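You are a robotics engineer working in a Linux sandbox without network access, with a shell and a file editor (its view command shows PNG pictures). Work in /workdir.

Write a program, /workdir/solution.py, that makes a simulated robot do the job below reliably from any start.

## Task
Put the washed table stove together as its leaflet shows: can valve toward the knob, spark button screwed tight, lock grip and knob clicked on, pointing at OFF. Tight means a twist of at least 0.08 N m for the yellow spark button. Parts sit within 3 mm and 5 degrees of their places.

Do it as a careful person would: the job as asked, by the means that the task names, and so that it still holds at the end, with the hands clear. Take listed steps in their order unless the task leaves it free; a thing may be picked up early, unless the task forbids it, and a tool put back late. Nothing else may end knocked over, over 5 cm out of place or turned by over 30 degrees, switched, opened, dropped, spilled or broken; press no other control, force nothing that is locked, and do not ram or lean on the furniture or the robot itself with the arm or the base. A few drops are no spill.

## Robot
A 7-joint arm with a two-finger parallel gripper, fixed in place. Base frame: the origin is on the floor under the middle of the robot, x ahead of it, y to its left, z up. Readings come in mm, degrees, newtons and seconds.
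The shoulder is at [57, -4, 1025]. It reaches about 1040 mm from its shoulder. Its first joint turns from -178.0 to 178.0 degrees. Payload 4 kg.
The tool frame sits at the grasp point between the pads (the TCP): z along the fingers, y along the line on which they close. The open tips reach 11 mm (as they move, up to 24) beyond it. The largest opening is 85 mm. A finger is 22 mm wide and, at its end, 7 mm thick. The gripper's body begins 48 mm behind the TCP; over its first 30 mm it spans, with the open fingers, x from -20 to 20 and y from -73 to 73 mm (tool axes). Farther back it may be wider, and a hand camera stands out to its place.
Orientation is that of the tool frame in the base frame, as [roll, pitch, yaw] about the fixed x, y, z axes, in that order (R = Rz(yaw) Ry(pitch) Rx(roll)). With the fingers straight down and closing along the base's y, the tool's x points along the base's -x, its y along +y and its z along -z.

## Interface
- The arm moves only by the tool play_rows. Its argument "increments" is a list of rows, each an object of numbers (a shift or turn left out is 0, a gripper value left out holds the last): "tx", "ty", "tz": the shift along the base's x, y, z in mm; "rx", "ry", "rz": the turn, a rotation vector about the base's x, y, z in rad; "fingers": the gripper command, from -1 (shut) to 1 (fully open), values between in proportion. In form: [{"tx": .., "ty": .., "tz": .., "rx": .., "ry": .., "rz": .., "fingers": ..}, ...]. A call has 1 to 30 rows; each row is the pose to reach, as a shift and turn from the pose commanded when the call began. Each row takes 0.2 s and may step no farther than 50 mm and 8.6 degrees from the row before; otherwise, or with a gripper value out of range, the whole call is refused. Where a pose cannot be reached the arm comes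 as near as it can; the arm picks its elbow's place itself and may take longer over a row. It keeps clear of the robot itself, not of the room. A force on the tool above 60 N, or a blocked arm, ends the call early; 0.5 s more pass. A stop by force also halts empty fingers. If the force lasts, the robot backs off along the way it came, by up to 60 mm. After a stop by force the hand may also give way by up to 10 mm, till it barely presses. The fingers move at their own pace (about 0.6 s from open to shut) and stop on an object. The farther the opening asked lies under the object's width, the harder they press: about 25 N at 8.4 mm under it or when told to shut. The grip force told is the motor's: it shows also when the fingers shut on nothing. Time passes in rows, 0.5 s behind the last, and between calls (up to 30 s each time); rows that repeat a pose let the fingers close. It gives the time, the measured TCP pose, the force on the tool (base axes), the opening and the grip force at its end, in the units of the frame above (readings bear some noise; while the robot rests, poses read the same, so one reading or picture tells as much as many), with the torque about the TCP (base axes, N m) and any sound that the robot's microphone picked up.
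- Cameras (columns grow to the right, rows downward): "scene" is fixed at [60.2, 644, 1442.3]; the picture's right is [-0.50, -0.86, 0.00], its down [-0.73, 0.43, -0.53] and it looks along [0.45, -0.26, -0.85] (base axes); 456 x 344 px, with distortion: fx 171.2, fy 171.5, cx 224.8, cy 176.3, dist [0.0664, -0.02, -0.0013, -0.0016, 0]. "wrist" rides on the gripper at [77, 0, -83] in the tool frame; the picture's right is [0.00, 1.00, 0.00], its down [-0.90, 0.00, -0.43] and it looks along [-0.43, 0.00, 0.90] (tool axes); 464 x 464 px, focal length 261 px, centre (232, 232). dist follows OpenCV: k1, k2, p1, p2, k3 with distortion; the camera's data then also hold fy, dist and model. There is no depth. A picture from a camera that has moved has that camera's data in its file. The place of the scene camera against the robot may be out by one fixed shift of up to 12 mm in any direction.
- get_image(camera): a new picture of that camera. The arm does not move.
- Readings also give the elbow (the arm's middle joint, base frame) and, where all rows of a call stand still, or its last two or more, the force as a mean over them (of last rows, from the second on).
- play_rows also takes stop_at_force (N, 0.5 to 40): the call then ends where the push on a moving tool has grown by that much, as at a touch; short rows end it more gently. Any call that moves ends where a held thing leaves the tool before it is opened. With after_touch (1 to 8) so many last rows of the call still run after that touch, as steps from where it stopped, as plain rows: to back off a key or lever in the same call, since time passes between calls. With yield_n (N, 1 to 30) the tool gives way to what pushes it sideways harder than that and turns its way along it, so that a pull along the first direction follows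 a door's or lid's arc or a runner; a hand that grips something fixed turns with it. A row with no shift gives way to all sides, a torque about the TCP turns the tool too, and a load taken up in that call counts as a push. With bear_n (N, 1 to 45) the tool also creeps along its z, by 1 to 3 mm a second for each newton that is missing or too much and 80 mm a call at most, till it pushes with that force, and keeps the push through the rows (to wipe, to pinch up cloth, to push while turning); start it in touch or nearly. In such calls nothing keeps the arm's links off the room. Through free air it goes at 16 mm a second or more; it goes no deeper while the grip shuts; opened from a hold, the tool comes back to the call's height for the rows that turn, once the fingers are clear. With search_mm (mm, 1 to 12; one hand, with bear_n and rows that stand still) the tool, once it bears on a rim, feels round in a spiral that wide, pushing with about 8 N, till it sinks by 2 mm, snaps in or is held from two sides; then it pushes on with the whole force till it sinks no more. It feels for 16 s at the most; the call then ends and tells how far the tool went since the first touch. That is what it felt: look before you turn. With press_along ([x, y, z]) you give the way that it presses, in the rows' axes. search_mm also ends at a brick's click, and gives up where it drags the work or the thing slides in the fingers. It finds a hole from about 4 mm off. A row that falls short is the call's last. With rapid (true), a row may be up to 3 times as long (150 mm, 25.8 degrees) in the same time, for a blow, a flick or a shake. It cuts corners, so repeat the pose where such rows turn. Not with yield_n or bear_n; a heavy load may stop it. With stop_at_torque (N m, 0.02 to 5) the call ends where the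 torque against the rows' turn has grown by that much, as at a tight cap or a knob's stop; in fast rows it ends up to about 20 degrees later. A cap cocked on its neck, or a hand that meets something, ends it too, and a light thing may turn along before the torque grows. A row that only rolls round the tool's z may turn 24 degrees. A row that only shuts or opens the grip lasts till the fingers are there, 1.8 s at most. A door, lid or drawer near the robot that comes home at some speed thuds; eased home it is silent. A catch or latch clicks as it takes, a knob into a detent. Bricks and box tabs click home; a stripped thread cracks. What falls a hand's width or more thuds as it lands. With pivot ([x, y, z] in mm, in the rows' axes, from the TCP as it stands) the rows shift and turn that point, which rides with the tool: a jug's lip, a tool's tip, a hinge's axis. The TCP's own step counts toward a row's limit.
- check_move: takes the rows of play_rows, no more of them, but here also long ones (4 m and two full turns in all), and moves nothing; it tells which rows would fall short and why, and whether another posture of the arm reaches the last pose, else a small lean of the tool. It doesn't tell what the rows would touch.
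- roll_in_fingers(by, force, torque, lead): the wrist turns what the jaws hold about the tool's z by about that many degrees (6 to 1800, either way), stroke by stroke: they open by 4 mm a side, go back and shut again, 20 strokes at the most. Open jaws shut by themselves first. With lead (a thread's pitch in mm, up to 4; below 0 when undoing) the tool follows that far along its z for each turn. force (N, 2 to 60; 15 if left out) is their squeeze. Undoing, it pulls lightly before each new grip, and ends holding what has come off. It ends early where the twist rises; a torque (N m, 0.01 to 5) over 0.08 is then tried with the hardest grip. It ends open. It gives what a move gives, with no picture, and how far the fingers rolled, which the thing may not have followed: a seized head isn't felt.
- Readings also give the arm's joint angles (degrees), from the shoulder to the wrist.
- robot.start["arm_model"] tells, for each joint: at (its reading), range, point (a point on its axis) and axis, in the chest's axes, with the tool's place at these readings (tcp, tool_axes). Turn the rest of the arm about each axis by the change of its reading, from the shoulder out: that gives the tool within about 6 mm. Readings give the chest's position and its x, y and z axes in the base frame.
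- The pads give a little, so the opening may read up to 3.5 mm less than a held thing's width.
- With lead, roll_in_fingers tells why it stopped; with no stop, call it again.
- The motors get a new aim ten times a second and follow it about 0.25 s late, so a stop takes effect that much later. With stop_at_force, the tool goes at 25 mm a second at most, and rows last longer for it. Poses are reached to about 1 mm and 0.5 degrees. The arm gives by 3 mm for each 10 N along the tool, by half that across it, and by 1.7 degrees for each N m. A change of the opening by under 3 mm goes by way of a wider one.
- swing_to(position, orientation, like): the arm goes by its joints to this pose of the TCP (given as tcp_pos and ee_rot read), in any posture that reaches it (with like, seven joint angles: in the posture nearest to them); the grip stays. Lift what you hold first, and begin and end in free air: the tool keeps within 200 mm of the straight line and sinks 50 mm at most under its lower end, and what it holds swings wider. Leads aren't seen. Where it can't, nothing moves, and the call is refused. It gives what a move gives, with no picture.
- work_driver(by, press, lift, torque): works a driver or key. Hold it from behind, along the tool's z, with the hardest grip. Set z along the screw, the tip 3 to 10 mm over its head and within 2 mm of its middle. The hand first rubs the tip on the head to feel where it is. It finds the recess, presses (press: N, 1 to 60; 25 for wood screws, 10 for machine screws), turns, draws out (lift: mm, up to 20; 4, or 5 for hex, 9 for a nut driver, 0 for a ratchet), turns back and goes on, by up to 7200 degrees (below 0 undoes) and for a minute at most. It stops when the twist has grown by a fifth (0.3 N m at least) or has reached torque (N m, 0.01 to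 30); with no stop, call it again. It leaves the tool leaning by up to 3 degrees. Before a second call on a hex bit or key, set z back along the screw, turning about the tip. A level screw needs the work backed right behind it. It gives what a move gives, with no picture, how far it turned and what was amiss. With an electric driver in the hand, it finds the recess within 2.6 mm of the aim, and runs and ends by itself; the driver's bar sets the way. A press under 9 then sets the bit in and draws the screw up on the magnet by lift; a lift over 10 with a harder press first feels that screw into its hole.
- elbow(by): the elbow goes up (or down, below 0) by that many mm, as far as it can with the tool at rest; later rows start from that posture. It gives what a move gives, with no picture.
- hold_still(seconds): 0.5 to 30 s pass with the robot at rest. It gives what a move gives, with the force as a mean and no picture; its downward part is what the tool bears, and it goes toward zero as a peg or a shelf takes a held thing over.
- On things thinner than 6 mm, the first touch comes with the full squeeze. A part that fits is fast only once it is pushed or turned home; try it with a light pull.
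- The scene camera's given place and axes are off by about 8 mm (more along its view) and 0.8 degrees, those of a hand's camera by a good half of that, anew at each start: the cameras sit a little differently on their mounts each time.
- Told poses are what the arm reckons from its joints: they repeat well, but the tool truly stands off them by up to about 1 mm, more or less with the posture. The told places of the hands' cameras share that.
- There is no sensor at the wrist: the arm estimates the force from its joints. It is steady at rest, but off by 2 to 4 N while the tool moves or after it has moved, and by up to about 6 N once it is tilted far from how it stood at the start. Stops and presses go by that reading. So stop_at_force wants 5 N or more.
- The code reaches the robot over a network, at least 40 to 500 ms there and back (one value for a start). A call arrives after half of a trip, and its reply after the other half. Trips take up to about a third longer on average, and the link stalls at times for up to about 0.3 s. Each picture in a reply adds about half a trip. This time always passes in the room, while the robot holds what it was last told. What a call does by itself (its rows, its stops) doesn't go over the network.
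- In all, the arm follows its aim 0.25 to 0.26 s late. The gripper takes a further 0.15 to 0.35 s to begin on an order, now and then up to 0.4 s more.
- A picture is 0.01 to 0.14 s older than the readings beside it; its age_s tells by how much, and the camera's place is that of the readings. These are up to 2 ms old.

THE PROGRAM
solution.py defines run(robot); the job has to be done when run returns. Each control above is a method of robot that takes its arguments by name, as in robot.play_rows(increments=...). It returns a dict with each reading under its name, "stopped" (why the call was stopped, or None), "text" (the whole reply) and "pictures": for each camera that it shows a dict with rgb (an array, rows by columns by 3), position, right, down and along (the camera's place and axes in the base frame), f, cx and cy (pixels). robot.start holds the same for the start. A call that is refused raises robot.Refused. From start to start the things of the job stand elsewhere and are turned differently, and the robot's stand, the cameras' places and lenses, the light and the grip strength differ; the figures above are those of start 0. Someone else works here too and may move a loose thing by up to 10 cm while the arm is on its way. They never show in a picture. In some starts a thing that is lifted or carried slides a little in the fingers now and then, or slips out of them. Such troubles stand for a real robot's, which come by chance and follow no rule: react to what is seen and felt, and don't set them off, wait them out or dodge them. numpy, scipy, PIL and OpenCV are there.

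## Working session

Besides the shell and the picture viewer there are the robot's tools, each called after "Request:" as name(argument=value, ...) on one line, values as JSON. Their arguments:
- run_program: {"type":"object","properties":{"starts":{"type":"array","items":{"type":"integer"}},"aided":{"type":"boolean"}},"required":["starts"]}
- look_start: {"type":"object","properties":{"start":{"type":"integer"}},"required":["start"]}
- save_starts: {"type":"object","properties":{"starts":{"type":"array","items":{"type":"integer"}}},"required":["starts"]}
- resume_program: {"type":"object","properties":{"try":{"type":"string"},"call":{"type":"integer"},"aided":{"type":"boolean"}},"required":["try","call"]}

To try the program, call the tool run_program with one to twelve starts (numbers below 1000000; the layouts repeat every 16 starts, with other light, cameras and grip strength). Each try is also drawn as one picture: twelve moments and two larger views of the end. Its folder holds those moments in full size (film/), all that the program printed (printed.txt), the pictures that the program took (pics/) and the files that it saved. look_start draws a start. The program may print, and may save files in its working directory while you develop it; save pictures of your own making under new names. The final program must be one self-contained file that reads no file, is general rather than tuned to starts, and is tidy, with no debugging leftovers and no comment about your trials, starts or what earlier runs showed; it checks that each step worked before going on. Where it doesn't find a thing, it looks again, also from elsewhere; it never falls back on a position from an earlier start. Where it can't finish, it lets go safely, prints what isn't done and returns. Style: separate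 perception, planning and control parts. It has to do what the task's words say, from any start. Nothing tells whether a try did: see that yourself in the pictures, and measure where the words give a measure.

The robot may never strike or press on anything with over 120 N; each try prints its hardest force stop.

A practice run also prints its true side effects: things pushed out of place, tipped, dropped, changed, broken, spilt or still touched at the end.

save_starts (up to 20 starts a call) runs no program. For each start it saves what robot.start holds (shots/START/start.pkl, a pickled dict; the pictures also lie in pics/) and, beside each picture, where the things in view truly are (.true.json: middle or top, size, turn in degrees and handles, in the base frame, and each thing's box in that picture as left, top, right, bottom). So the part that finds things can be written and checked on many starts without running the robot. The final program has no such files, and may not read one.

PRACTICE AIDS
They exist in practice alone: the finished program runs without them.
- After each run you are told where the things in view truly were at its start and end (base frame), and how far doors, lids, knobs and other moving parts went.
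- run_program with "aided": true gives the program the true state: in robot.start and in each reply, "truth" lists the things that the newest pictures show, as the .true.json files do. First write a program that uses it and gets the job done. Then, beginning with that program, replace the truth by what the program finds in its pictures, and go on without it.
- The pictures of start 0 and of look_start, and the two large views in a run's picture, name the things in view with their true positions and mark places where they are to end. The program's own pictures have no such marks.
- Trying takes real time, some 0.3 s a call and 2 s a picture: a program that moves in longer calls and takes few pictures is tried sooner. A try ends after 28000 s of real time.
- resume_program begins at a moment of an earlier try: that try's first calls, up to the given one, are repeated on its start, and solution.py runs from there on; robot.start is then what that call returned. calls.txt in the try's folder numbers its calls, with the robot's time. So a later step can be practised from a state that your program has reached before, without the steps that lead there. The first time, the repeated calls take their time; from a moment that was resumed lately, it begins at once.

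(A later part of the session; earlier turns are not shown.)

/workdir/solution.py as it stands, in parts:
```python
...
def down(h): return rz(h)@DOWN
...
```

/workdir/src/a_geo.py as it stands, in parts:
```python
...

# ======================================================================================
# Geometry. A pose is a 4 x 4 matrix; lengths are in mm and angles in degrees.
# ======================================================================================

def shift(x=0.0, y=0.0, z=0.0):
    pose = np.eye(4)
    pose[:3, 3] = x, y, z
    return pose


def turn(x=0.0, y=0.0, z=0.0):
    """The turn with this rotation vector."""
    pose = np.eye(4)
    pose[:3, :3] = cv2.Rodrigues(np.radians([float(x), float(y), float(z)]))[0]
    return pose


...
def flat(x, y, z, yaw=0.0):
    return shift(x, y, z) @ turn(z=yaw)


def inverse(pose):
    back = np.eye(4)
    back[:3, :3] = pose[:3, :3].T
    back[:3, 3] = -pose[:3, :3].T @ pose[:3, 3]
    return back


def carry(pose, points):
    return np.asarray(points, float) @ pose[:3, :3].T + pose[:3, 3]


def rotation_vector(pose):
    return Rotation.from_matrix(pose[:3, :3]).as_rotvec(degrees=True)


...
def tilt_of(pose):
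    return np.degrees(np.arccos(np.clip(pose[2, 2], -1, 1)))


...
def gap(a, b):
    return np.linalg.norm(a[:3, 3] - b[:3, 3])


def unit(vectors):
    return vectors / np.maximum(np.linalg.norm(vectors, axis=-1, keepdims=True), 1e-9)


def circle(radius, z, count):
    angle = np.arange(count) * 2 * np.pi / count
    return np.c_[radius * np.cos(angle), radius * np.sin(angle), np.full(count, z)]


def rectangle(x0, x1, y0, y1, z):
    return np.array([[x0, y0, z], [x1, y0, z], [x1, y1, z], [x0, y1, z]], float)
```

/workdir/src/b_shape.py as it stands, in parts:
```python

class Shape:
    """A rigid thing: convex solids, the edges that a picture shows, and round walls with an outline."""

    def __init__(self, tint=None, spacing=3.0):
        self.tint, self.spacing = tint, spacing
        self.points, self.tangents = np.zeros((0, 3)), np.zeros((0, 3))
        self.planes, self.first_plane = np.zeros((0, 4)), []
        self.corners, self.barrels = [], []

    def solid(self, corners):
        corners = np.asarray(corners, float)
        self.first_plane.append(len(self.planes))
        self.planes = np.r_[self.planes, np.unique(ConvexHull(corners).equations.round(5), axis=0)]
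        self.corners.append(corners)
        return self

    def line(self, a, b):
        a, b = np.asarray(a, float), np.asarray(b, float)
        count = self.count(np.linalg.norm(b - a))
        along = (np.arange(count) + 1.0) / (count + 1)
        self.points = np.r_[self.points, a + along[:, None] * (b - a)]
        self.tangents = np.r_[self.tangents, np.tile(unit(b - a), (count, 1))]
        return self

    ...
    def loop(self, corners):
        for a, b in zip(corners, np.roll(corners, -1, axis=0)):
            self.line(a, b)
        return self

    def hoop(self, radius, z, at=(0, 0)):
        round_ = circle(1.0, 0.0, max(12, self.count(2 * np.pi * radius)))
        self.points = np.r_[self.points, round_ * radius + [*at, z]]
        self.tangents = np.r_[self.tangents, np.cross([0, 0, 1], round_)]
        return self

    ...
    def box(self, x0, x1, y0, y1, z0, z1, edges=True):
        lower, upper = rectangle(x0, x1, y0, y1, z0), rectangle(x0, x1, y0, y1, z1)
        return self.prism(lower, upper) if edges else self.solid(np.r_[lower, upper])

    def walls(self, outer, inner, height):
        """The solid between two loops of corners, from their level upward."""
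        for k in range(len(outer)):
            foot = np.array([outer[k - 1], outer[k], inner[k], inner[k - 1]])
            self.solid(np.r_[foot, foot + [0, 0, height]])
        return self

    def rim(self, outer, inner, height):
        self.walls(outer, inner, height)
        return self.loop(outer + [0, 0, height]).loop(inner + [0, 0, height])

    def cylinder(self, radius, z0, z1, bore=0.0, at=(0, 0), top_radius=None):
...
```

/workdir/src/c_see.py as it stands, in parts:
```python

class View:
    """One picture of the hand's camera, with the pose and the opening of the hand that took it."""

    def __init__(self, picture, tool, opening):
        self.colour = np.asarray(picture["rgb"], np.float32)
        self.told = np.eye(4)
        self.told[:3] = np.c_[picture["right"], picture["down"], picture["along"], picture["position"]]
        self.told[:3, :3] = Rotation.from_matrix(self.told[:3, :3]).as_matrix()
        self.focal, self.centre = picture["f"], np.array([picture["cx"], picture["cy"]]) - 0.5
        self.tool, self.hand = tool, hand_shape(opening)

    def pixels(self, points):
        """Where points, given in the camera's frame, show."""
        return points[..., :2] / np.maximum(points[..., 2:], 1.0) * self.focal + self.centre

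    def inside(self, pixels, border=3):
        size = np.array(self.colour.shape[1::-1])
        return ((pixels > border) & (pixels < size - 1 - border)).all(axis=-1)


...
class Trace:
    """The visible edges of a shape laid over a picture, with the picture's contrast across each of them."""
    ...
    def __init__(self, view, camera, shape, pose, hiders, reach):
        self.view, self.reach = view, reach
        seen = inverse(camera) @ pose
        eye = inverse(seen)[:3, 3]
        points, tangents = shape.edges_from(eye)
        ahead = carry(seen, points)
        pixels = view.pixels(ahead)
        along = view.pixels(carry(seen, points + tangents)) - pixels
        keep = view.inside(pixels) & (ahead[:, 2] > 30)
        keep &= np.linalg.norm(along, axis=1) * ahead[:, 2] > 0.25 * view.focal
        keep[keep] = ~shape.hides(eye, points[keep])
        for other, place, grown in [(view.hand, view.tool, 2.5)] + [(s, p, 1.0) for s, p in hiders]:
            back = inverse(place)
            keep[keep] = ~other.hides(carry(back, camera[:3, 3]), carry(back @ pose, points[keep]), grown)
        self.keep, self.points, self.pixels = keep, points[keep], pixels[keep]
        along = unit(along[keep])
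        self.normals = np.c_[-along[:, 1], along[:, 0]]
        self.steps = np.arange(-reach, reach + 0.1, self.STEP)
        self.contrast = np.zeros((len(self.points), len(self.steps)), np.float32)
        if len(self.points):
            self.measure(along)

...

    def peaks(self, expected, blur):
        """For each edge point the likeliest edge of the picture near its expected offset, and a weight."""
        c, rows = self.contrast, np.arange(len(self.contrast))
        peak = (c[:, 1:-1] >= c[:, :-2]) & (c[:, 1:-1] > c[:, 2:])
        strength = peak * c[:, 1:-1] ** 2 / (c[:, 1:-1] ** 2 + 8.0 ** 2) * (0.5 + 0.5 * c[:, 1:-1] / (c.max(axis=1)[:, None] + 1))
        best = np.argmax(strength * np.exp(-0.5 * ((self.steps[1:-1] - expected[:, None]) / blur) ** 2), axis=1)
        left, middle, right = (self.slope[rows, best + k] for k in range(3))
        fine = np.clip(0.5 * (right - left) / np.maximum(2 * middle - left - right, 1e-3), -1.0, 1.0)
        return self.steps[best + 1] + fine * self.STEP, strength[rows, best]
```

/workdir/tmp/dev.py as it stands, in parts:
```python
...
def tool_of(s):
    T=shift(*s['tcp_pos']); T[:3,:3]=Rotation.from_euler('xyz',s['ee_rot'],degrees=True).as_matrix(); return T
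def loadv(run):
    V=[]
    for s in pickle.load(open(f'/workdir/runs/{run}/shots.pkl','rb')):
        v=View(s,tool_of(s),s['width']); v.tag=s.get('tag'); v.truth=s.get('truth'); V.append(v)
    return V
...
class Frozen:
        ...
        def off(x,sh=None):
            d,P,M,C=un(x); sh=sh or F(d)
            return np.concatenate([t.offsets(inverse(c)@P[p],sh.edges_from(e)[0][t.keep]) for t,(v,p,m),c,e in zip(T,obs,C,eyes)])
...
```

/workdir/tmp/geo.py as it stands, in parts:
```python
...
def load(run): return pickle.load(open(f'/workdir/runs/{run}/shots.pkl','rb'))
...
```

View /workdir/tmp/v.png

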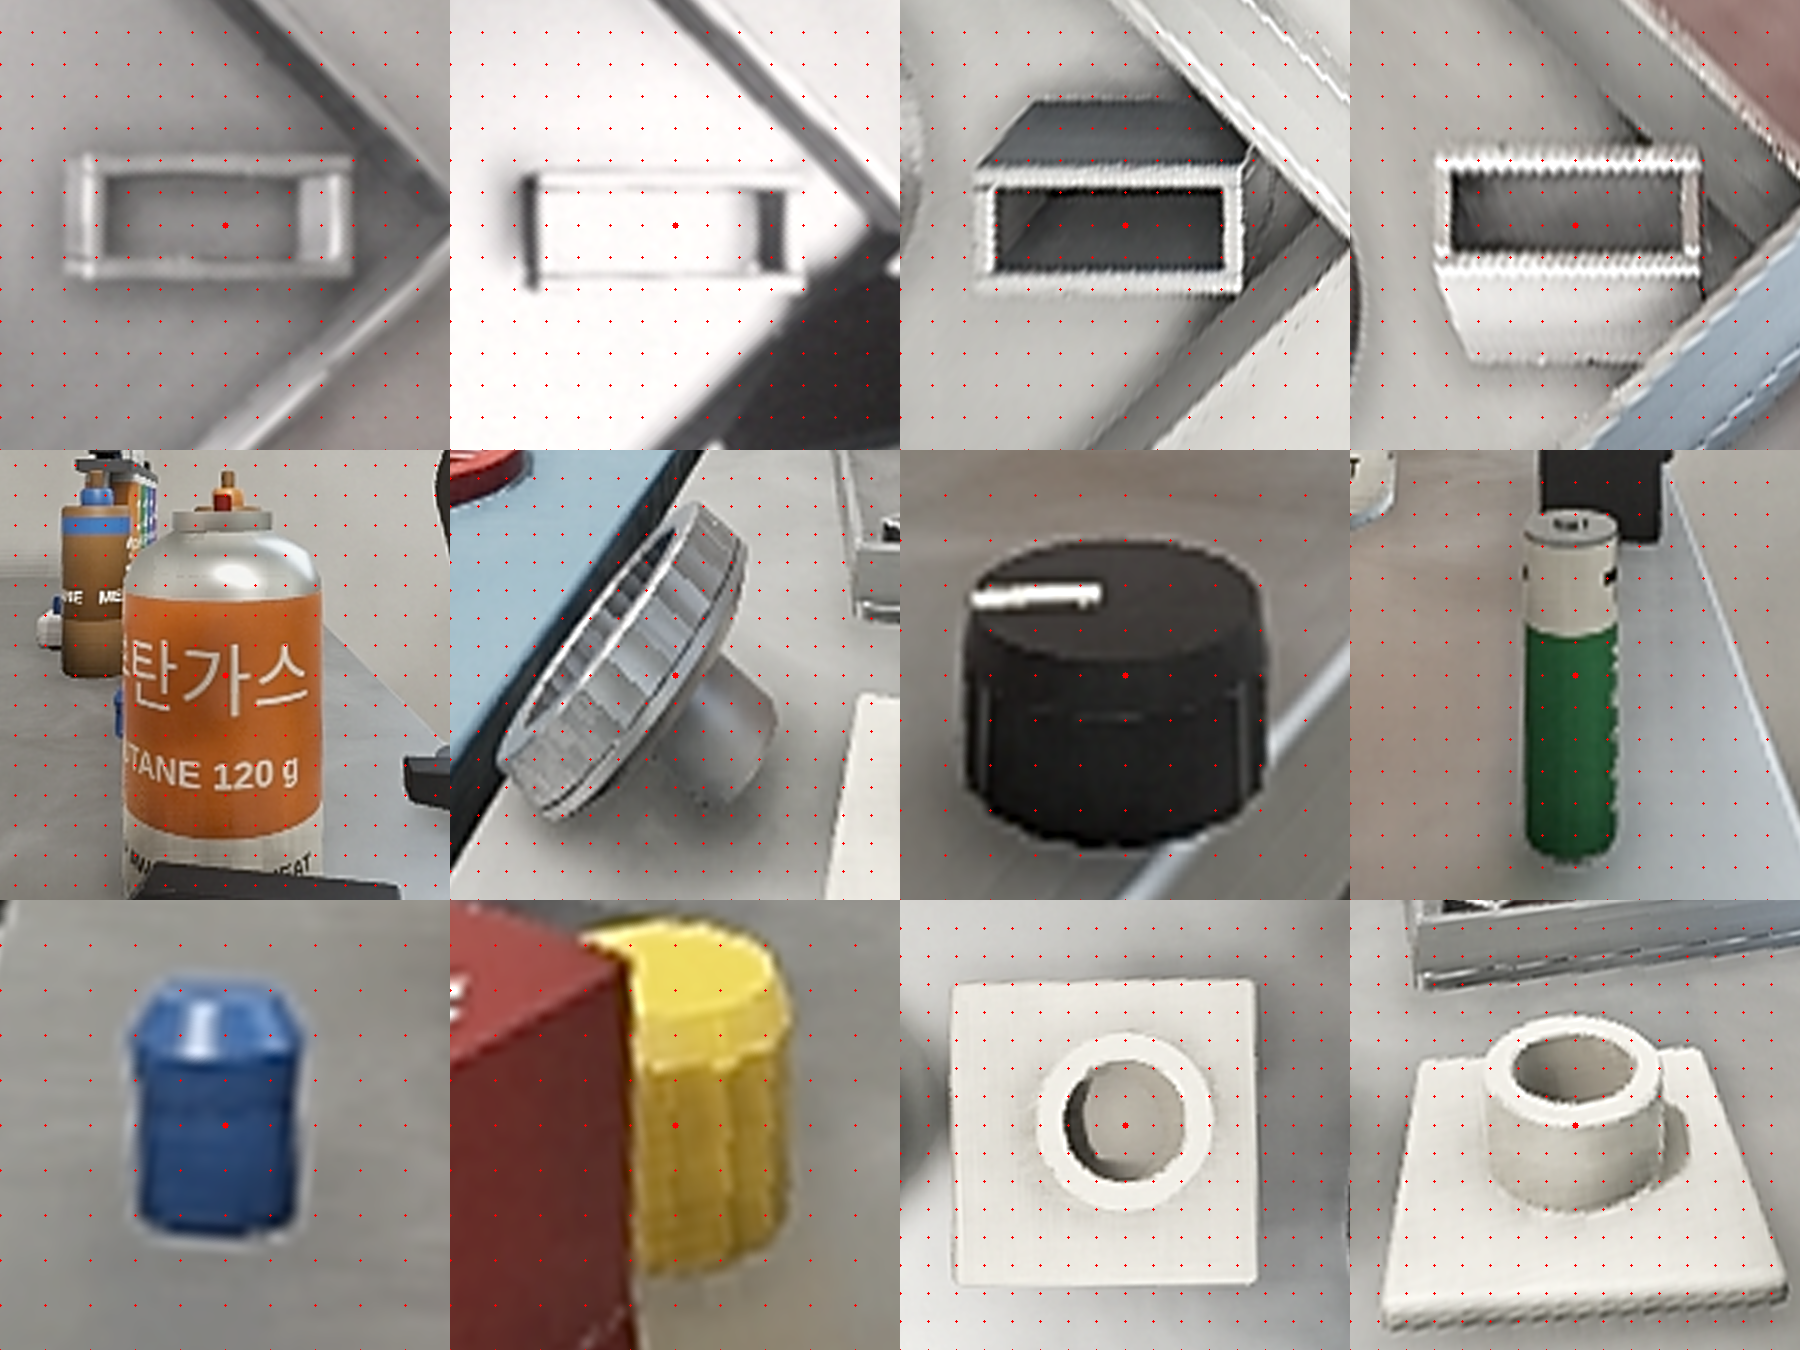

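```bash
cd /workdir/tmp; sed -i 's/self.contrast = np.zeros((len/self.contrast = self.slope = np.zeros((len/' ../src/c_see.py; python3 fit_parts.py | grep -v '^[abc] ' | grep -v rms | tail -8
```

```text
r=26.75(0.05) z0=22.32(0.28) z1=22.35(0.28) r0=26.76(0.05) h=33.45(0.27) b=20.69(0.04) sr=9.92(0.08)
== cradle
x=45.35(0.05) y=66.45(0.06) h=2.04(0.23) x0=15.52(0.05) x1=39.71(0.08) x2=39.91(0.06) z2=27.24(0.23) z3=6.10(0.24) y0=26.13(0.04) y1=37.86(0.05)
== gas can
r=32.69(0.04) z1=98.39(0.19) zo=21.75(0.30) cr=16.50(0.04) z3=117.54(0.21) z4=123.63(0.20) vr=2.83(0.06) z5=129.26(0.23)
== knob
r=17.00(0.04) z=12.82(0.15) h=18.44(0.12) rt=16.00(0.05)
== lockTraceback (most recent call last):
  File "/workdir/tmp/fit_parts.py", line 65, in <module>
    go('lock',cham,dict(r=9.5,z=21,h=25,rt=7),[11,12,15],[6,11],show=(3,),reaches=(3,2,1.5))
    ~~^^^^^^^^^^^^^^^^^^^^^^^^^^^^^^^^^^^^^^^^^^^^^^^^^^^^^^^^^^^^^^^^^^^^^^^^^^^^^^^^^^^^^^
  File "/workdir/tmp/fit_parts.py", line 41, in go
    P=dict(a=tpose(A[0],name,idx[0]),b=tpose(B[0],name,idx[1]))
             ~~~~~^^^^^^^^^^^^^^^^^^
  File "/workdir/tmp/dev.py", line 12, in tpose
    t=[t for t in v.truth if name in t['name']][i]; return flat(t['centre'][0],t['centre'][1],740,t['yaw'])
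      ~~~~~~~~~~~~~~~~~~~~~~~~~~~~~~~~~~~~~~~~~^^^
IndexError: list index out of range
```

```bash
cd /workdir/tmp; sed -i "s/P=dict(a=tpose(A\[0\],name,idx\[0\]),b=tpose(B\[0\],name,idx\[1\]))/P=dict(a=tpose(A[ia[0]],name,idx[0]),b=tpose(B[ib[0]],name,idx[1]))/" fit_parts.py; python3 fit_parts.py | grep -v '^[abc] ' | grep -v rms | tail -6; python3 - <<'E'
from dev import *
seen={}
for r in ('002_start8','003_start8','004_start8','005_start0'):
  for v in loadv(r):
    for t in v.truth:
        k=(r[-1],t['name'],tuple(t['centre']))
        if k not in seen and not any(w in t['name'] for w in ('support','burner','ring','can','batt','knob','grip','button','pan','case')): seen[k]=1; print(r[-1],t['name'],t['centre'],t['size'],t['yaw'],t['foot_top_z'])
E
```

```text
r=32.69(0.04) z1=98.39(0.19) zo=21.75(0.30) cr=16.50(0.04) z3=117.54(0.21) z4=123.63(0.20) vr=2.83(0.06) z5=129.26(0.23)
== knob
r=17.00(0.04) z=12.82(0.15) h=18.44(0.12) rt=16.00(0.05)
== lock
r=9.81(0.05) z=19.51(0.20) h=24.57(0.23) rt=6.73(0.11)
== spark
8 stove leaflet [547.0, 614.0, 873.0] [420.0, 193.0, 265.0] -39.0 [740.0, 1005.0]
8 drying stand [-14.0, 601.0, 750.0] [60.0, 60.0, 20.0] -45.0 [740.0, 760.0]
8 bronze spindle [-115.0, 751.0, 785.0] [30.0, 30.0, 78.0] -45.0 [746.0, 824.0]
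8 spindle stand [-115.0, 751.0, 754.0] [48.0, 48.0, 28.0] -45.0 [740.0, 768.0]
8 stained membrane filter [633.0, 81.0, 816.0] [52.0, 52.0, 152.0] -45.0 [740.0, 892.0]
8 thumb nut [693.0, 28.0, 914.0] [30.0, 30.0, 18.0] -45.0 [905.0, 923.0]
8 stained sediment filter [562.0, 11.0, 816.0] [52.0, 52.0, 152.0] -45.0 [740.0, 892.0]
8 red handwheel [-30.0, 829.0, 749.0] [84.0, 84.0, 18.0] -45.0 [740.0, 758.0]
0 drying stand [112.0, 706.0, 750.0] [60.0, 60.0, 20.0] -49.0 [740.0, 760.0]
0 stove leaflet [648.0, 726.0, 873.0] [420.0, 193.0, 265.0] -48.0 [740.0, 1005.0]
0 stained membrane filter [739.0, 187.0, 816.0] [52.0, 52.0, 152.0] -45.0 [740.0, 892.0]Traceback (most recent call last):
  File "/workdir/tmp/fit_parts.py", line 66, in <module>
    go('spark',cham,dict(r=14,z=24,h=27,rt=12),[13,14,15],[9,10],show=(3,),reaches=(3,2,1.5))
    ~~^^^^^^^^^^^^^^^^^^^^^^^^^^^^^^^^^^^^^^^^^^^^^^^^^^^^^^^^^^^^^^^^^^^^^^^^^^^^^^^^^^^^^^^
  File "/workdir/tmp/fit_parts.py", line 43, in go
    d,P,M2,C=dimfit(build,dims,[k for k in dims if k not in fix],obs,P,M,**kw)
             ~~~~~~^^^^^^^^^^^^^^^^^^^^^^^^^^^^^^^^^^^^^^^^^^^^^^^^^^^^^^^^^^^
  File "/workdir/tmp/dev.py", line 54, in dimfit
    J=np.array([off(x+.02*e,None if i<len(free) else F.full)/.02 for i,e in enumerate(np.eye(len(x)))]).T
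                ~~~^^^^^^^^^^^^^^^^^^^^^^^^^^^^^^^^^^^^^^^^^
  File "/workdir/tmp/dev.py", line 53, in off
    return np.concatenate([t.offsets(inverse(c)@P[p],sh.edges_from(e)[0][t.keep]) for t,(v,p,m),c,e in zip(T,obs,C,eyes)])
                                                     ~~~~~~~~~~~~~~~~~~~^^^^^^^^
IndexError: boolean index did not match indexed array along axis 0; size of axis is 261 but size of corresponding boolean axis is 271
```

```bash
cd /workdir
cd src; python3 - <<'E'
s=open('b_shape.py').read()
s=s.replace("""    def __init__(self, tint=None, spacing=3.0):
        self.tint, self.spacing = tint, spacing
""","""    def __init__(self, spacing=3.0):
        self.spacing = spacing
""")
s=s.replace('''

class Shape:''','''

# ======================================================================================
# Models of the hand, the stove and its parts. Each part stands on z = 0 of its own frame.
# ======================================================================================

class Shape:''',1)
s=s.replace('''    def walls(self''','''    def extrusion(self, outline, y0, y1):
        """The solid between two planes across y, with a convex outline given as (x, z)."""
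        return self.solid([[x, y, z] for x, z in outline for y in (y0, y1)])

    def profile(self, outline, y0, y1):
        """The edges of such a solid."""
        for y in (y0, y1):
            self.loop(np.array([[x, y, z] for x, z in outline], float))
        for x, z in outline:
            self.line((x, y0, z), (x, y1, z))
        return self

    def walls(self''')
s+='''

BURNER_AT, BAY_AT = (-52.6, 12.7), (92.5, 31.6)
TUBE_AT, KNOB_AT, LOCK_AT = (62.0, -74.1), (120.1, -72.0), (2.0, -93.1)
DECK, BAY_FLOOR, PAN_FLOOR = 58.0, 9.5, 3.5


def case_shape():
    case = Shape(spacing=5.0)
    case.box(-145, 45.7, -105, 105, 6, DECK, edges=False).box(45.7, 145, -105, -36.2, 6, DECK, edges=False)
    case.box(139.3, 145, -37, 105, 6, DECK, edges=False).box(45, 145, 99.5, 105, 6, DECK, edges=False)
    case.box(45, 145, -37, 105, 6, BAY_FLOOR, edges=False).loop(rectangle(45.7, 139.3, -36.2, 99.5, BAY_FLOOR))
    case.line((-145, -105, DECK), (145, -105, DECK)).loop(rectangle(-145, 145, -105, 105, 6))
    case.line((-145, -105, DECK), (-145, -80, DECK)).line((145, -105, DECK), (145, -42, DECK))
    for x, y, _ in rectangle(-145, 145, -105, 105, 0):
        case.line((x, y, 6), (x, y, DECK))
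    case.rim(rectangle(-145, 40.1, -79.6, 105, DECK), rectangle(-140.4, 35.1, -75.2, 100.3, DECK), 6)
    case.rim(rectangle(40.1, 145, -42, 105, DECK), rectangle(42.8, 142.1, -39.2, 102.3, DECK), 6)
    case.spacing = 2.5
    case.cylinder(20, DECK, 73.8, 10.4, BURNER_AT).cylinder(10.5, DECK, 67.8, 7.9, TUBE_AT)
    return case.cylinder(2.9, DECK, 70, at=KNOB_AT).cylinder(2.9, DECK, 70, at=LOCK_AT)


def pan_shape():
    pan = Shape(spacing=4.0)
    outer = rectangle(-85.8, 85.8, -85.8, 85.8, 0)
    pan.rim(outer, rectangle(-83.4, 83.4, -83.4, 83.4, 0), 17.8).loop(outer)
    for k in range(4):
        quarter, slot = turn(z=90 * k), turn(z=45 + 90 * k)
        pan.solid(carry(quarter, np.r_[rectangle(-85, 22, 22, 85, 0), rectangle(-85, 22, 22, 85, PAN_FLOOR)]))
        pan.rim(carry(slot, rectangle(58.2, 99.4, -9.4, 9.4, PAN_FLOOR)),
                carry(slot, rectangle(60.5, 97.1, -7.1, 7.1, PAN_FLOOR)), 11.5)
    return pan.cylinder(39.5, PAN_FLOOR, 9.1, 37.4).hoop(22.1, PAN_FLOOR)


def support_shape():
    support = Shape(spacing=2.0)
    support.extrusion([(-5, 0), (29, 0), (29, 40), (23, 48), (-5, 48)], -6, 6)
    support.extrusion([(-29, 38), (-5, 34), (-5, 48), (-29, 48)], -6, 6)
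    return support.profile([(-4.7, 0), (28.8, 0), (28.8, 40), (23.2, 47.7), (-28.7, 47.7), (-28.7, 38.1), (-4.7, 34)],
                           -5.7, 5.7)


def cradle_shape():
    cradle = Shape().box(-45, 45, -66, 66, 0, 2, edges=False).loop(rectangle(-45.3, 45.3, -66.3, 66.3, 2))
    for side, (y0, y1) in itertools.product((-1, 1), ((-38, -26), (26, 38))):
        wedge = [(side * 15.6, 2), (side * 39.9, 2), (side * 39.9, 27.3), (side * 15.6, 6)]
        cradle.extrusion(wedge, y0, y1).profile(wedge, y0, y1)
    return cradle


def can_shape():
    can = Shape().cylinder(32.6, 0, 98.4).hoop(32.6, 21.8).cylinder(16.5, 117.6, 123.6).cylinder(2.8, 123.6, 129.5)
    return can.solid(np.r_[circle(32.5, 98, 16), circle(31.5, 107, 16), circle(25, 115, 16), circle(16, 118, 16)])


def chamfered_shape(radius, shoulder, top_radius, height):
    return Shape(spacing=1.5).cylinder(radius, 0, shoulder).cylinder(radius, shoulder, height, top_radius=top_radius)


CASE = case_shape()
STAND = Shape().box(-30, 30, -30, 30, 0, 5).cylinder(16, 5, 20, 11)
'''
open('b_shape.py','w').write(s)

s=open('c_see.py').read()
s=s.replace('''

class View:''','''

# ======================================================================================
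# Perception
# ======================================================================================

class View:''',1)
s=s.replace('''    def peaks(self''','''    def best_shift(self):
        """The offsets of the edge points under the shift in the picture that lays them best on its edges."""
        span = np.arange(1 - self.reach, self.reach - 0.9, self.STEP)
        shifts = np.stack(np.meshgrid(span, span), axis=-1).reshape(-1, 2)
        shifts = shifts[np.linalg.norm(shifts, axis=1) <= self.reach - 1]
        offsets = self.normals @ shifts.T
        columns = np.rint((offsets + self.reach) / self.STEP).astype(int)
        score = np.take_along_axis(self.contrast / (self.contrast + 12), columns, axis=1).sum(axis=0)
        return offsets[:, np.argmax(score * (1 - 0.1 * (shifts ** 2).sum(axis=1) / self.reach ** 2))]

    def peaks(self''')
s=s.replace('''        strength = peak * c[:, 1:-1] ** 2 / (c[:, 1:-1] ** 2 + 8.0 ** 2) * (0.5 + 0.5 * c[:, 1:-1] / (c.max(axis=1)[:, None] + 1))
''','''        strength = peak * c[:, 1:-1] ** 2 / (c[:, 1:-1] ** 2 + 6.0 ** 2)
''')
s+='''

def fit_edges(sights, place, spread, reach):
    """Finds the numbers, each with its expected spread, that lay shapes on the edges in pictures.

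    sights lists (view, shape, hiders); place(numbers) gives (camera, pose of the shape) for each of them;
    reach is how many pixels the first guess may be off. Returns the numbers, their covariance and, for
    each sight, how many edge points are in view and how many of them lie on an edge.
    """
    spread = np.asarray(spread, float)
    numbers, free = np.zeros(len(spread)), np.flatnonzero(spread)
    for blur in (None, 1.5, 0.8):
        traces = [Trace(view, camera, shape, pose, hiders, 3.5 if blur else reach + 2)
                  for (view, shape, hiders), (camera, pose) in zip(sights, place(numbers))]
        slopes = np.array([np.concatenate([trace.offsets(inverse(camera) @ pose) for trace, (camera, pose)
                                           in zip(traces, place(numbers + 0.01 * step))]) / 0.01
                           for step in np.eye(len(spread))[free]]).T
        cuts = np.cumsum([len(trace.points) for trace in traces])[:-1]
        expected = np.zeros(len(slopes)) if blur else np.concatenate([trace.best_shift() for trace in traces])
        width = blur or 2.0
        for _ in range(5):
            found = [trace.peaks(part, width) for trace, part in zip(traces, np.split(expected, cuts))]
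            offsets, strength = (np.concatenate(column) for column in zip(*found))
            weight = strength / (1 + ((offsets - expected) / (0.7 * width)) ** 2) ** 2
            covariance = np.linalg.inv(slopes.T @ (slopes * weight[:, None]) + np.diag(spread[free] ** -2))
            step = covariance @ (slopes.T @ (weight * offsets) - numbers[free] / spread[free] ** 2)
            expected = slopes @ step
        numbers[free] += step
    on_edge = np.split(strength * (np.abs(offsets - expected) < 0.8), cuts)
    return numbers, covariance, np.array([(len(part), part.sum()) for part in on_edge])
'''
open('c_see.py','w').write(s)
E
cat > e_arm.py <<'E'


# ======================================================================================
# Planning
# ======================================================================================

DOWN = turn(y=180)


class Arm:
    """The arm's kinematics with its elbow upright."""

    def __init__(self, start):
        model = start["arm_model"]
        points = np.array(model["point"]) @ np.array(start["chest axes"]) + start["chest position"]
        tcp = np.array(model["tcp"]) @ np.array(start["chest axes"]) + start["chest position"]
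        self.shoulder = np.r_[points[0, :2], points[1, 2]]
        self.upper, self.fore = np.linalg.norm(points[3] - points[1]), np.linalg.norm(points[5] - points[3])
        self.hand = np.linalg.norm(tcp - points[5])
        self.longest, self.shortest = self.upper + self.fore - 7, 262.0

    def wrist(self, tool):
        return tool[:3, 3] - self.hand * tool[:3, 2] - self.shoulder

    def joints(self, tool):
        wrist = self.wrist(tool)
        cosine = (wrist @ wrist - self.upper ** 2 - self.fore ** 2) / (2 * self.upper * self.fore)
        elbow = np.arccos(np.clip(cosine, -1, 1))
        lift = np.arctan2(np.hypot(*wrist[:2]), wrist[2]) - np.arctan2(self.fore * np.sin(elbow),
                                                                       self.upper + self.fore * np.cos(elbow))
        base, lift, elbow = np.degrees([np.arctan2(wrist[1], wrist[0]), lift, elbow])
        rest = turn(y=-lift - elbow) @ turn(z=-base) @ tool @ turn(z=180)
        fifth, seventh = -np.degrees(np.arctan2([rest[1, 2], rest[2, 1]], [rest[0, 2], -rest[2, 0]]))
        return np.array([base, lift, 0.0, elbow, fifth, tilt_of(rest), seventh])

    @staticmethod
    def orientation(joints):
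        return (turn(z=joints[0]) @ turn(y=joints[1] + joints[3]) @ turn(z=-joints[4]) @ turn(y=joints[5])
                @ turn(z=180 - joints[6]))

    def strain(self, tool):
        """How near to its limits the arm is in this pose: 0 at ease, infinite out of reach."""
        length = np.linalg.norm(self.wrist(tool))
        if not self.shortest - 0.5 <= length <= self.longest + 0.5:
            return np.inf
        joints = self.joints(tool)
        room = np.array([(self.longest - length) / 35, (length - self.shortest) / 30, (125 - abs(joints[4])) / 40,
                         (joints[5] - 14) / 18, (113 - joints[5]) / 10, (168 - abs(joints[6])) / 30])
        return np.inf if room.min() < -0.03 else float((np.maximum(1 - room, 0) ** 2).sum())

    def within_reach(self, tool):
        """The pose, moved level toward or away from the shoulder as far as the arm's length demands."""
        wrist = self.wrist(tool)
        length = np.clip(np.linalg.norm(wrist), self.shortest + 2, self.longest - 2)
        level = np.sqrt(max(length ** 2 - wrist[2] ** 2, 1.0))
        return shift(*(unit(wrist[:2]) * level - wrist[:2])) @ tool

    def bearing(self, point):
        return np.degrees(np.arctan2(*(point[:2] - self.shoulder[:2])[::-1]))


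def between(a, b, step=40.0, turn_step=7.5):
    """Poses on the straight way from a to b, without a."""
    way, rotation = b[:3, 3] - a[:3, 3], rotation_vector(b @ inverse(a))
    count = max(1, int(np.ceil(max(np.linalg.norm(way) / step, np.linalg.norm(rotation) / turn_step))))
    upright = shift(*-a[:3, 3]) @ a
    return [shift(*(a[:3, 3] + way * k)) @ turn(*(rotation * k)) @ upright for k in np.arange(1, count + 1) / count]


def arch(arm, start, goal, height):
    """A way up to a height, across with the wrist turning the way that its joints allow, and down."""
    first, last = (arm.within_reach(shift(z=max(height - end[2, 3], 0)) @ end) for end in (start, goal))
    joints = arm.joints(first), arm.joints(last)
    count = int(max(gap(first, last) / 38, np.abs(joints[1] - joints[0]).max() / 7)) + 1
    across = [arm.within_reach(shift(*(first[:3, 3] * (1 - k) + last[:3, 3] * k))
                               @ arm.orientation(joints[0] * (1 - k) + joints[1] * k))
              for k in np.arange(1, count) / count]
    corners = [start] + [first] * int(gap(start, first) > 2) + across + [last] * int(gap(last, goal) > 2) + [goal]
    return [pose for a, b in zip(corners, corners[1:]) for pose in between(a, b, 42.0, 8.2)]
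E
cat > g_hand.py <<'E'


# ======================================================================================
# Control
# ======================================================================================

class Hand:
    """Moves the tool through poses and keeps the newest readings."""

    def __init__(self, robot):
        self.robot, self.reading, self.sounds = robot, robot.start, []

    @property
    def pose(self):
        pose = shift(*self.reading["tcp_pos"])
        pose[:3, :3] = Rotation.from_euler("xyz", self.reading["ee_rot"], degrees=True).as_matrix()
        return pose

    @property
    def opening(self):
        return self.reading["width"]

    @property
    def force(self):
        return np.array(self.reading["wrist_force"], float)

    def note(self, reply):
        self.reading = reply
        return reply["stopped"]

    def play(self, poses, opening=None, **options):
        """Plays the poses as rows; returns why the robot stopped, or None."""
        origin = self.pose
        for first in range(0, len(poses), 30):
            rows = []
            for pose in poses[first:first + 30]:
                change = np.r_[pose[:3, 3] - origin[:3, 3], np.radians(rotation_vector(pose @ inverse(origin)))]
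                rows.append(dict(zip(("tx", "ty", "tz", "rx", "ry", "rz"), change.tolist())))
                if opening is not None:
                    rows[-1]["fingers"] = float(np.clip(opening / 42.5 - 1, -1, 1))
            stopped = self.note(self.robot.play_rows(increments=rows, **options))
            origin = poses[first + len(rows) - 1]
            if stopped or (first + 30 < len(poses) and gap(self.pose, origin) > 8):
                return stopped or "short"
        return None

    def swing(self, goal, joints):
        angles = Rotation.from_matrix(goal[:3, :3]).as_euler("xyz", degrees=True)
        return self.note(self.robot.swing_to(position=goal[:3, 3].tolist(), orientation=angles.tolist(),
                                             like=joints.tolist()))

    def view(self):
        return View(self.robot.get_image(camera="wrist")["pictures"]["wrist"], self.pose, self.opening)
E
cd ..; cat > ex2.py <<'E'
import pickle
def run(robot):
    hand=Hand(robot); arm=Arm(robot.start); shots=[]
    c=[t for t in robot.start['truth'] if 'case' in t['name']][0]; stove=flat(*c['centre'][:2],740,c['yaw'])
    p=robot.start['pictures']['wrist']; mount=inverse(hand.pose)@View(p,hand.pose,85).told
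    def shot(tag):
        L=robot.get_image(camera='wrist'); pic=dict(L['pictures']['wrist'],tag=tag,truth=L['truth'])
        for k in ('tcp_pos','ee_rot','width','joint angles'): pic[k]=hand.reading[k]
        shots.append(pic)
    def aim(target,dist,lean,roll):
        b=arm.bearing(target)
        R=turn(z=b)@turn(y=-lean)@turn(z=180+roll)@DOWN; cam=R@mount
        return shift(*(target-dist*cam[:3,2]-cam[:3,3]))@R
    first=True
    def go(T):
        nonlocal first
        if first: hand.swing(T,arm.joints(T)); first=False
        else: hand.play(arch(arm,hand.pose,T,0)+[T])
        print(np.round(arm.joints(T)),np.round(hand.reading['joint angles']),round(arm.strain(T),2),np.round(hand.pose[:3,3]-T[:3,3],1),np.round(rotation_vector(hand.pose@inverse(T)),1),hand.reading['stopped'],hand.reading['t'])
    for x,y in [(-50,-20),(-320,-20),(-320,-210),(-50,-210),(220,-210),(470,-210),(470,-20),(220,-20)]:
        tg=carry(stove,[x,y,0]); T=min((aim(tg,370,l,0) for l in (25,20,15,10,5,0,30,35)),key=lambda T:round(arm.strain(T),1))
        go(T); shot('survey')
    for roll,tg,d in ((100,(20,-20,60),210),(0,(60,-40,60),200),(-100,(-20,-20,60),210)):
        tg=carry(stove,tg); T=min((aim(tg,d,l,roll) for l in (0,5,10,15,20,25)),key=lambda T:round(arm.strain(T),1))
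        go(T); shot('calib')
    pickle.dump(shots,open('shots.pkl','wb'))
E
cat src/a_geo.py src/b_shape.py src/c_see.py src/e_arm.py src/g_hand.py ex2.py > solution.py; cd tmp; python3 -c "
from dev import *
exec(open('../src/e_arm.py').read())
st=pickle.load(open('../shots/3/start.pkl','rb')); A=Arm(st); T=tool_of(st); print(A.__dict__,A.joints(T),st['joint angles'],A.orientation(A.joints(T))[:3,:3]-T[:3,:3])
T=flat(400,400,800,30)@turn(x=20)@DOWN;print(A.joints(T),A.orientation(A.joints(T))[:3,:3]-T[:3,:3]); print(len(arch(A,tool_of(st),T,950)))
"
```

```text
{'shoulder': array([  60. ,    0.1, 1024.7]), 'upper': np.float64(420.74108427868083), 'fore': np.float64(314.379849863187), 'hand': np.float64(309.50008077543373), 'longest': np.float64(728.1209341418678), 'shortest': 262.0} [ 58.87  24.26   0.    77.97   0.    77.77 121.13] [60.2, 24.2, 2.4, 78.1, -1.0, 77.8, 122.1] [[ 0. -0. -0.]
 [-0.  0.  0.]
 [ 0.  0.  0.]]
[  38.11   44.      0.     94.79  -30.16   42.38 -165.39] [[ 0.  0. -0.]
 [-0. -0. -0.]
 [-0. -0.  0.]]
47
```

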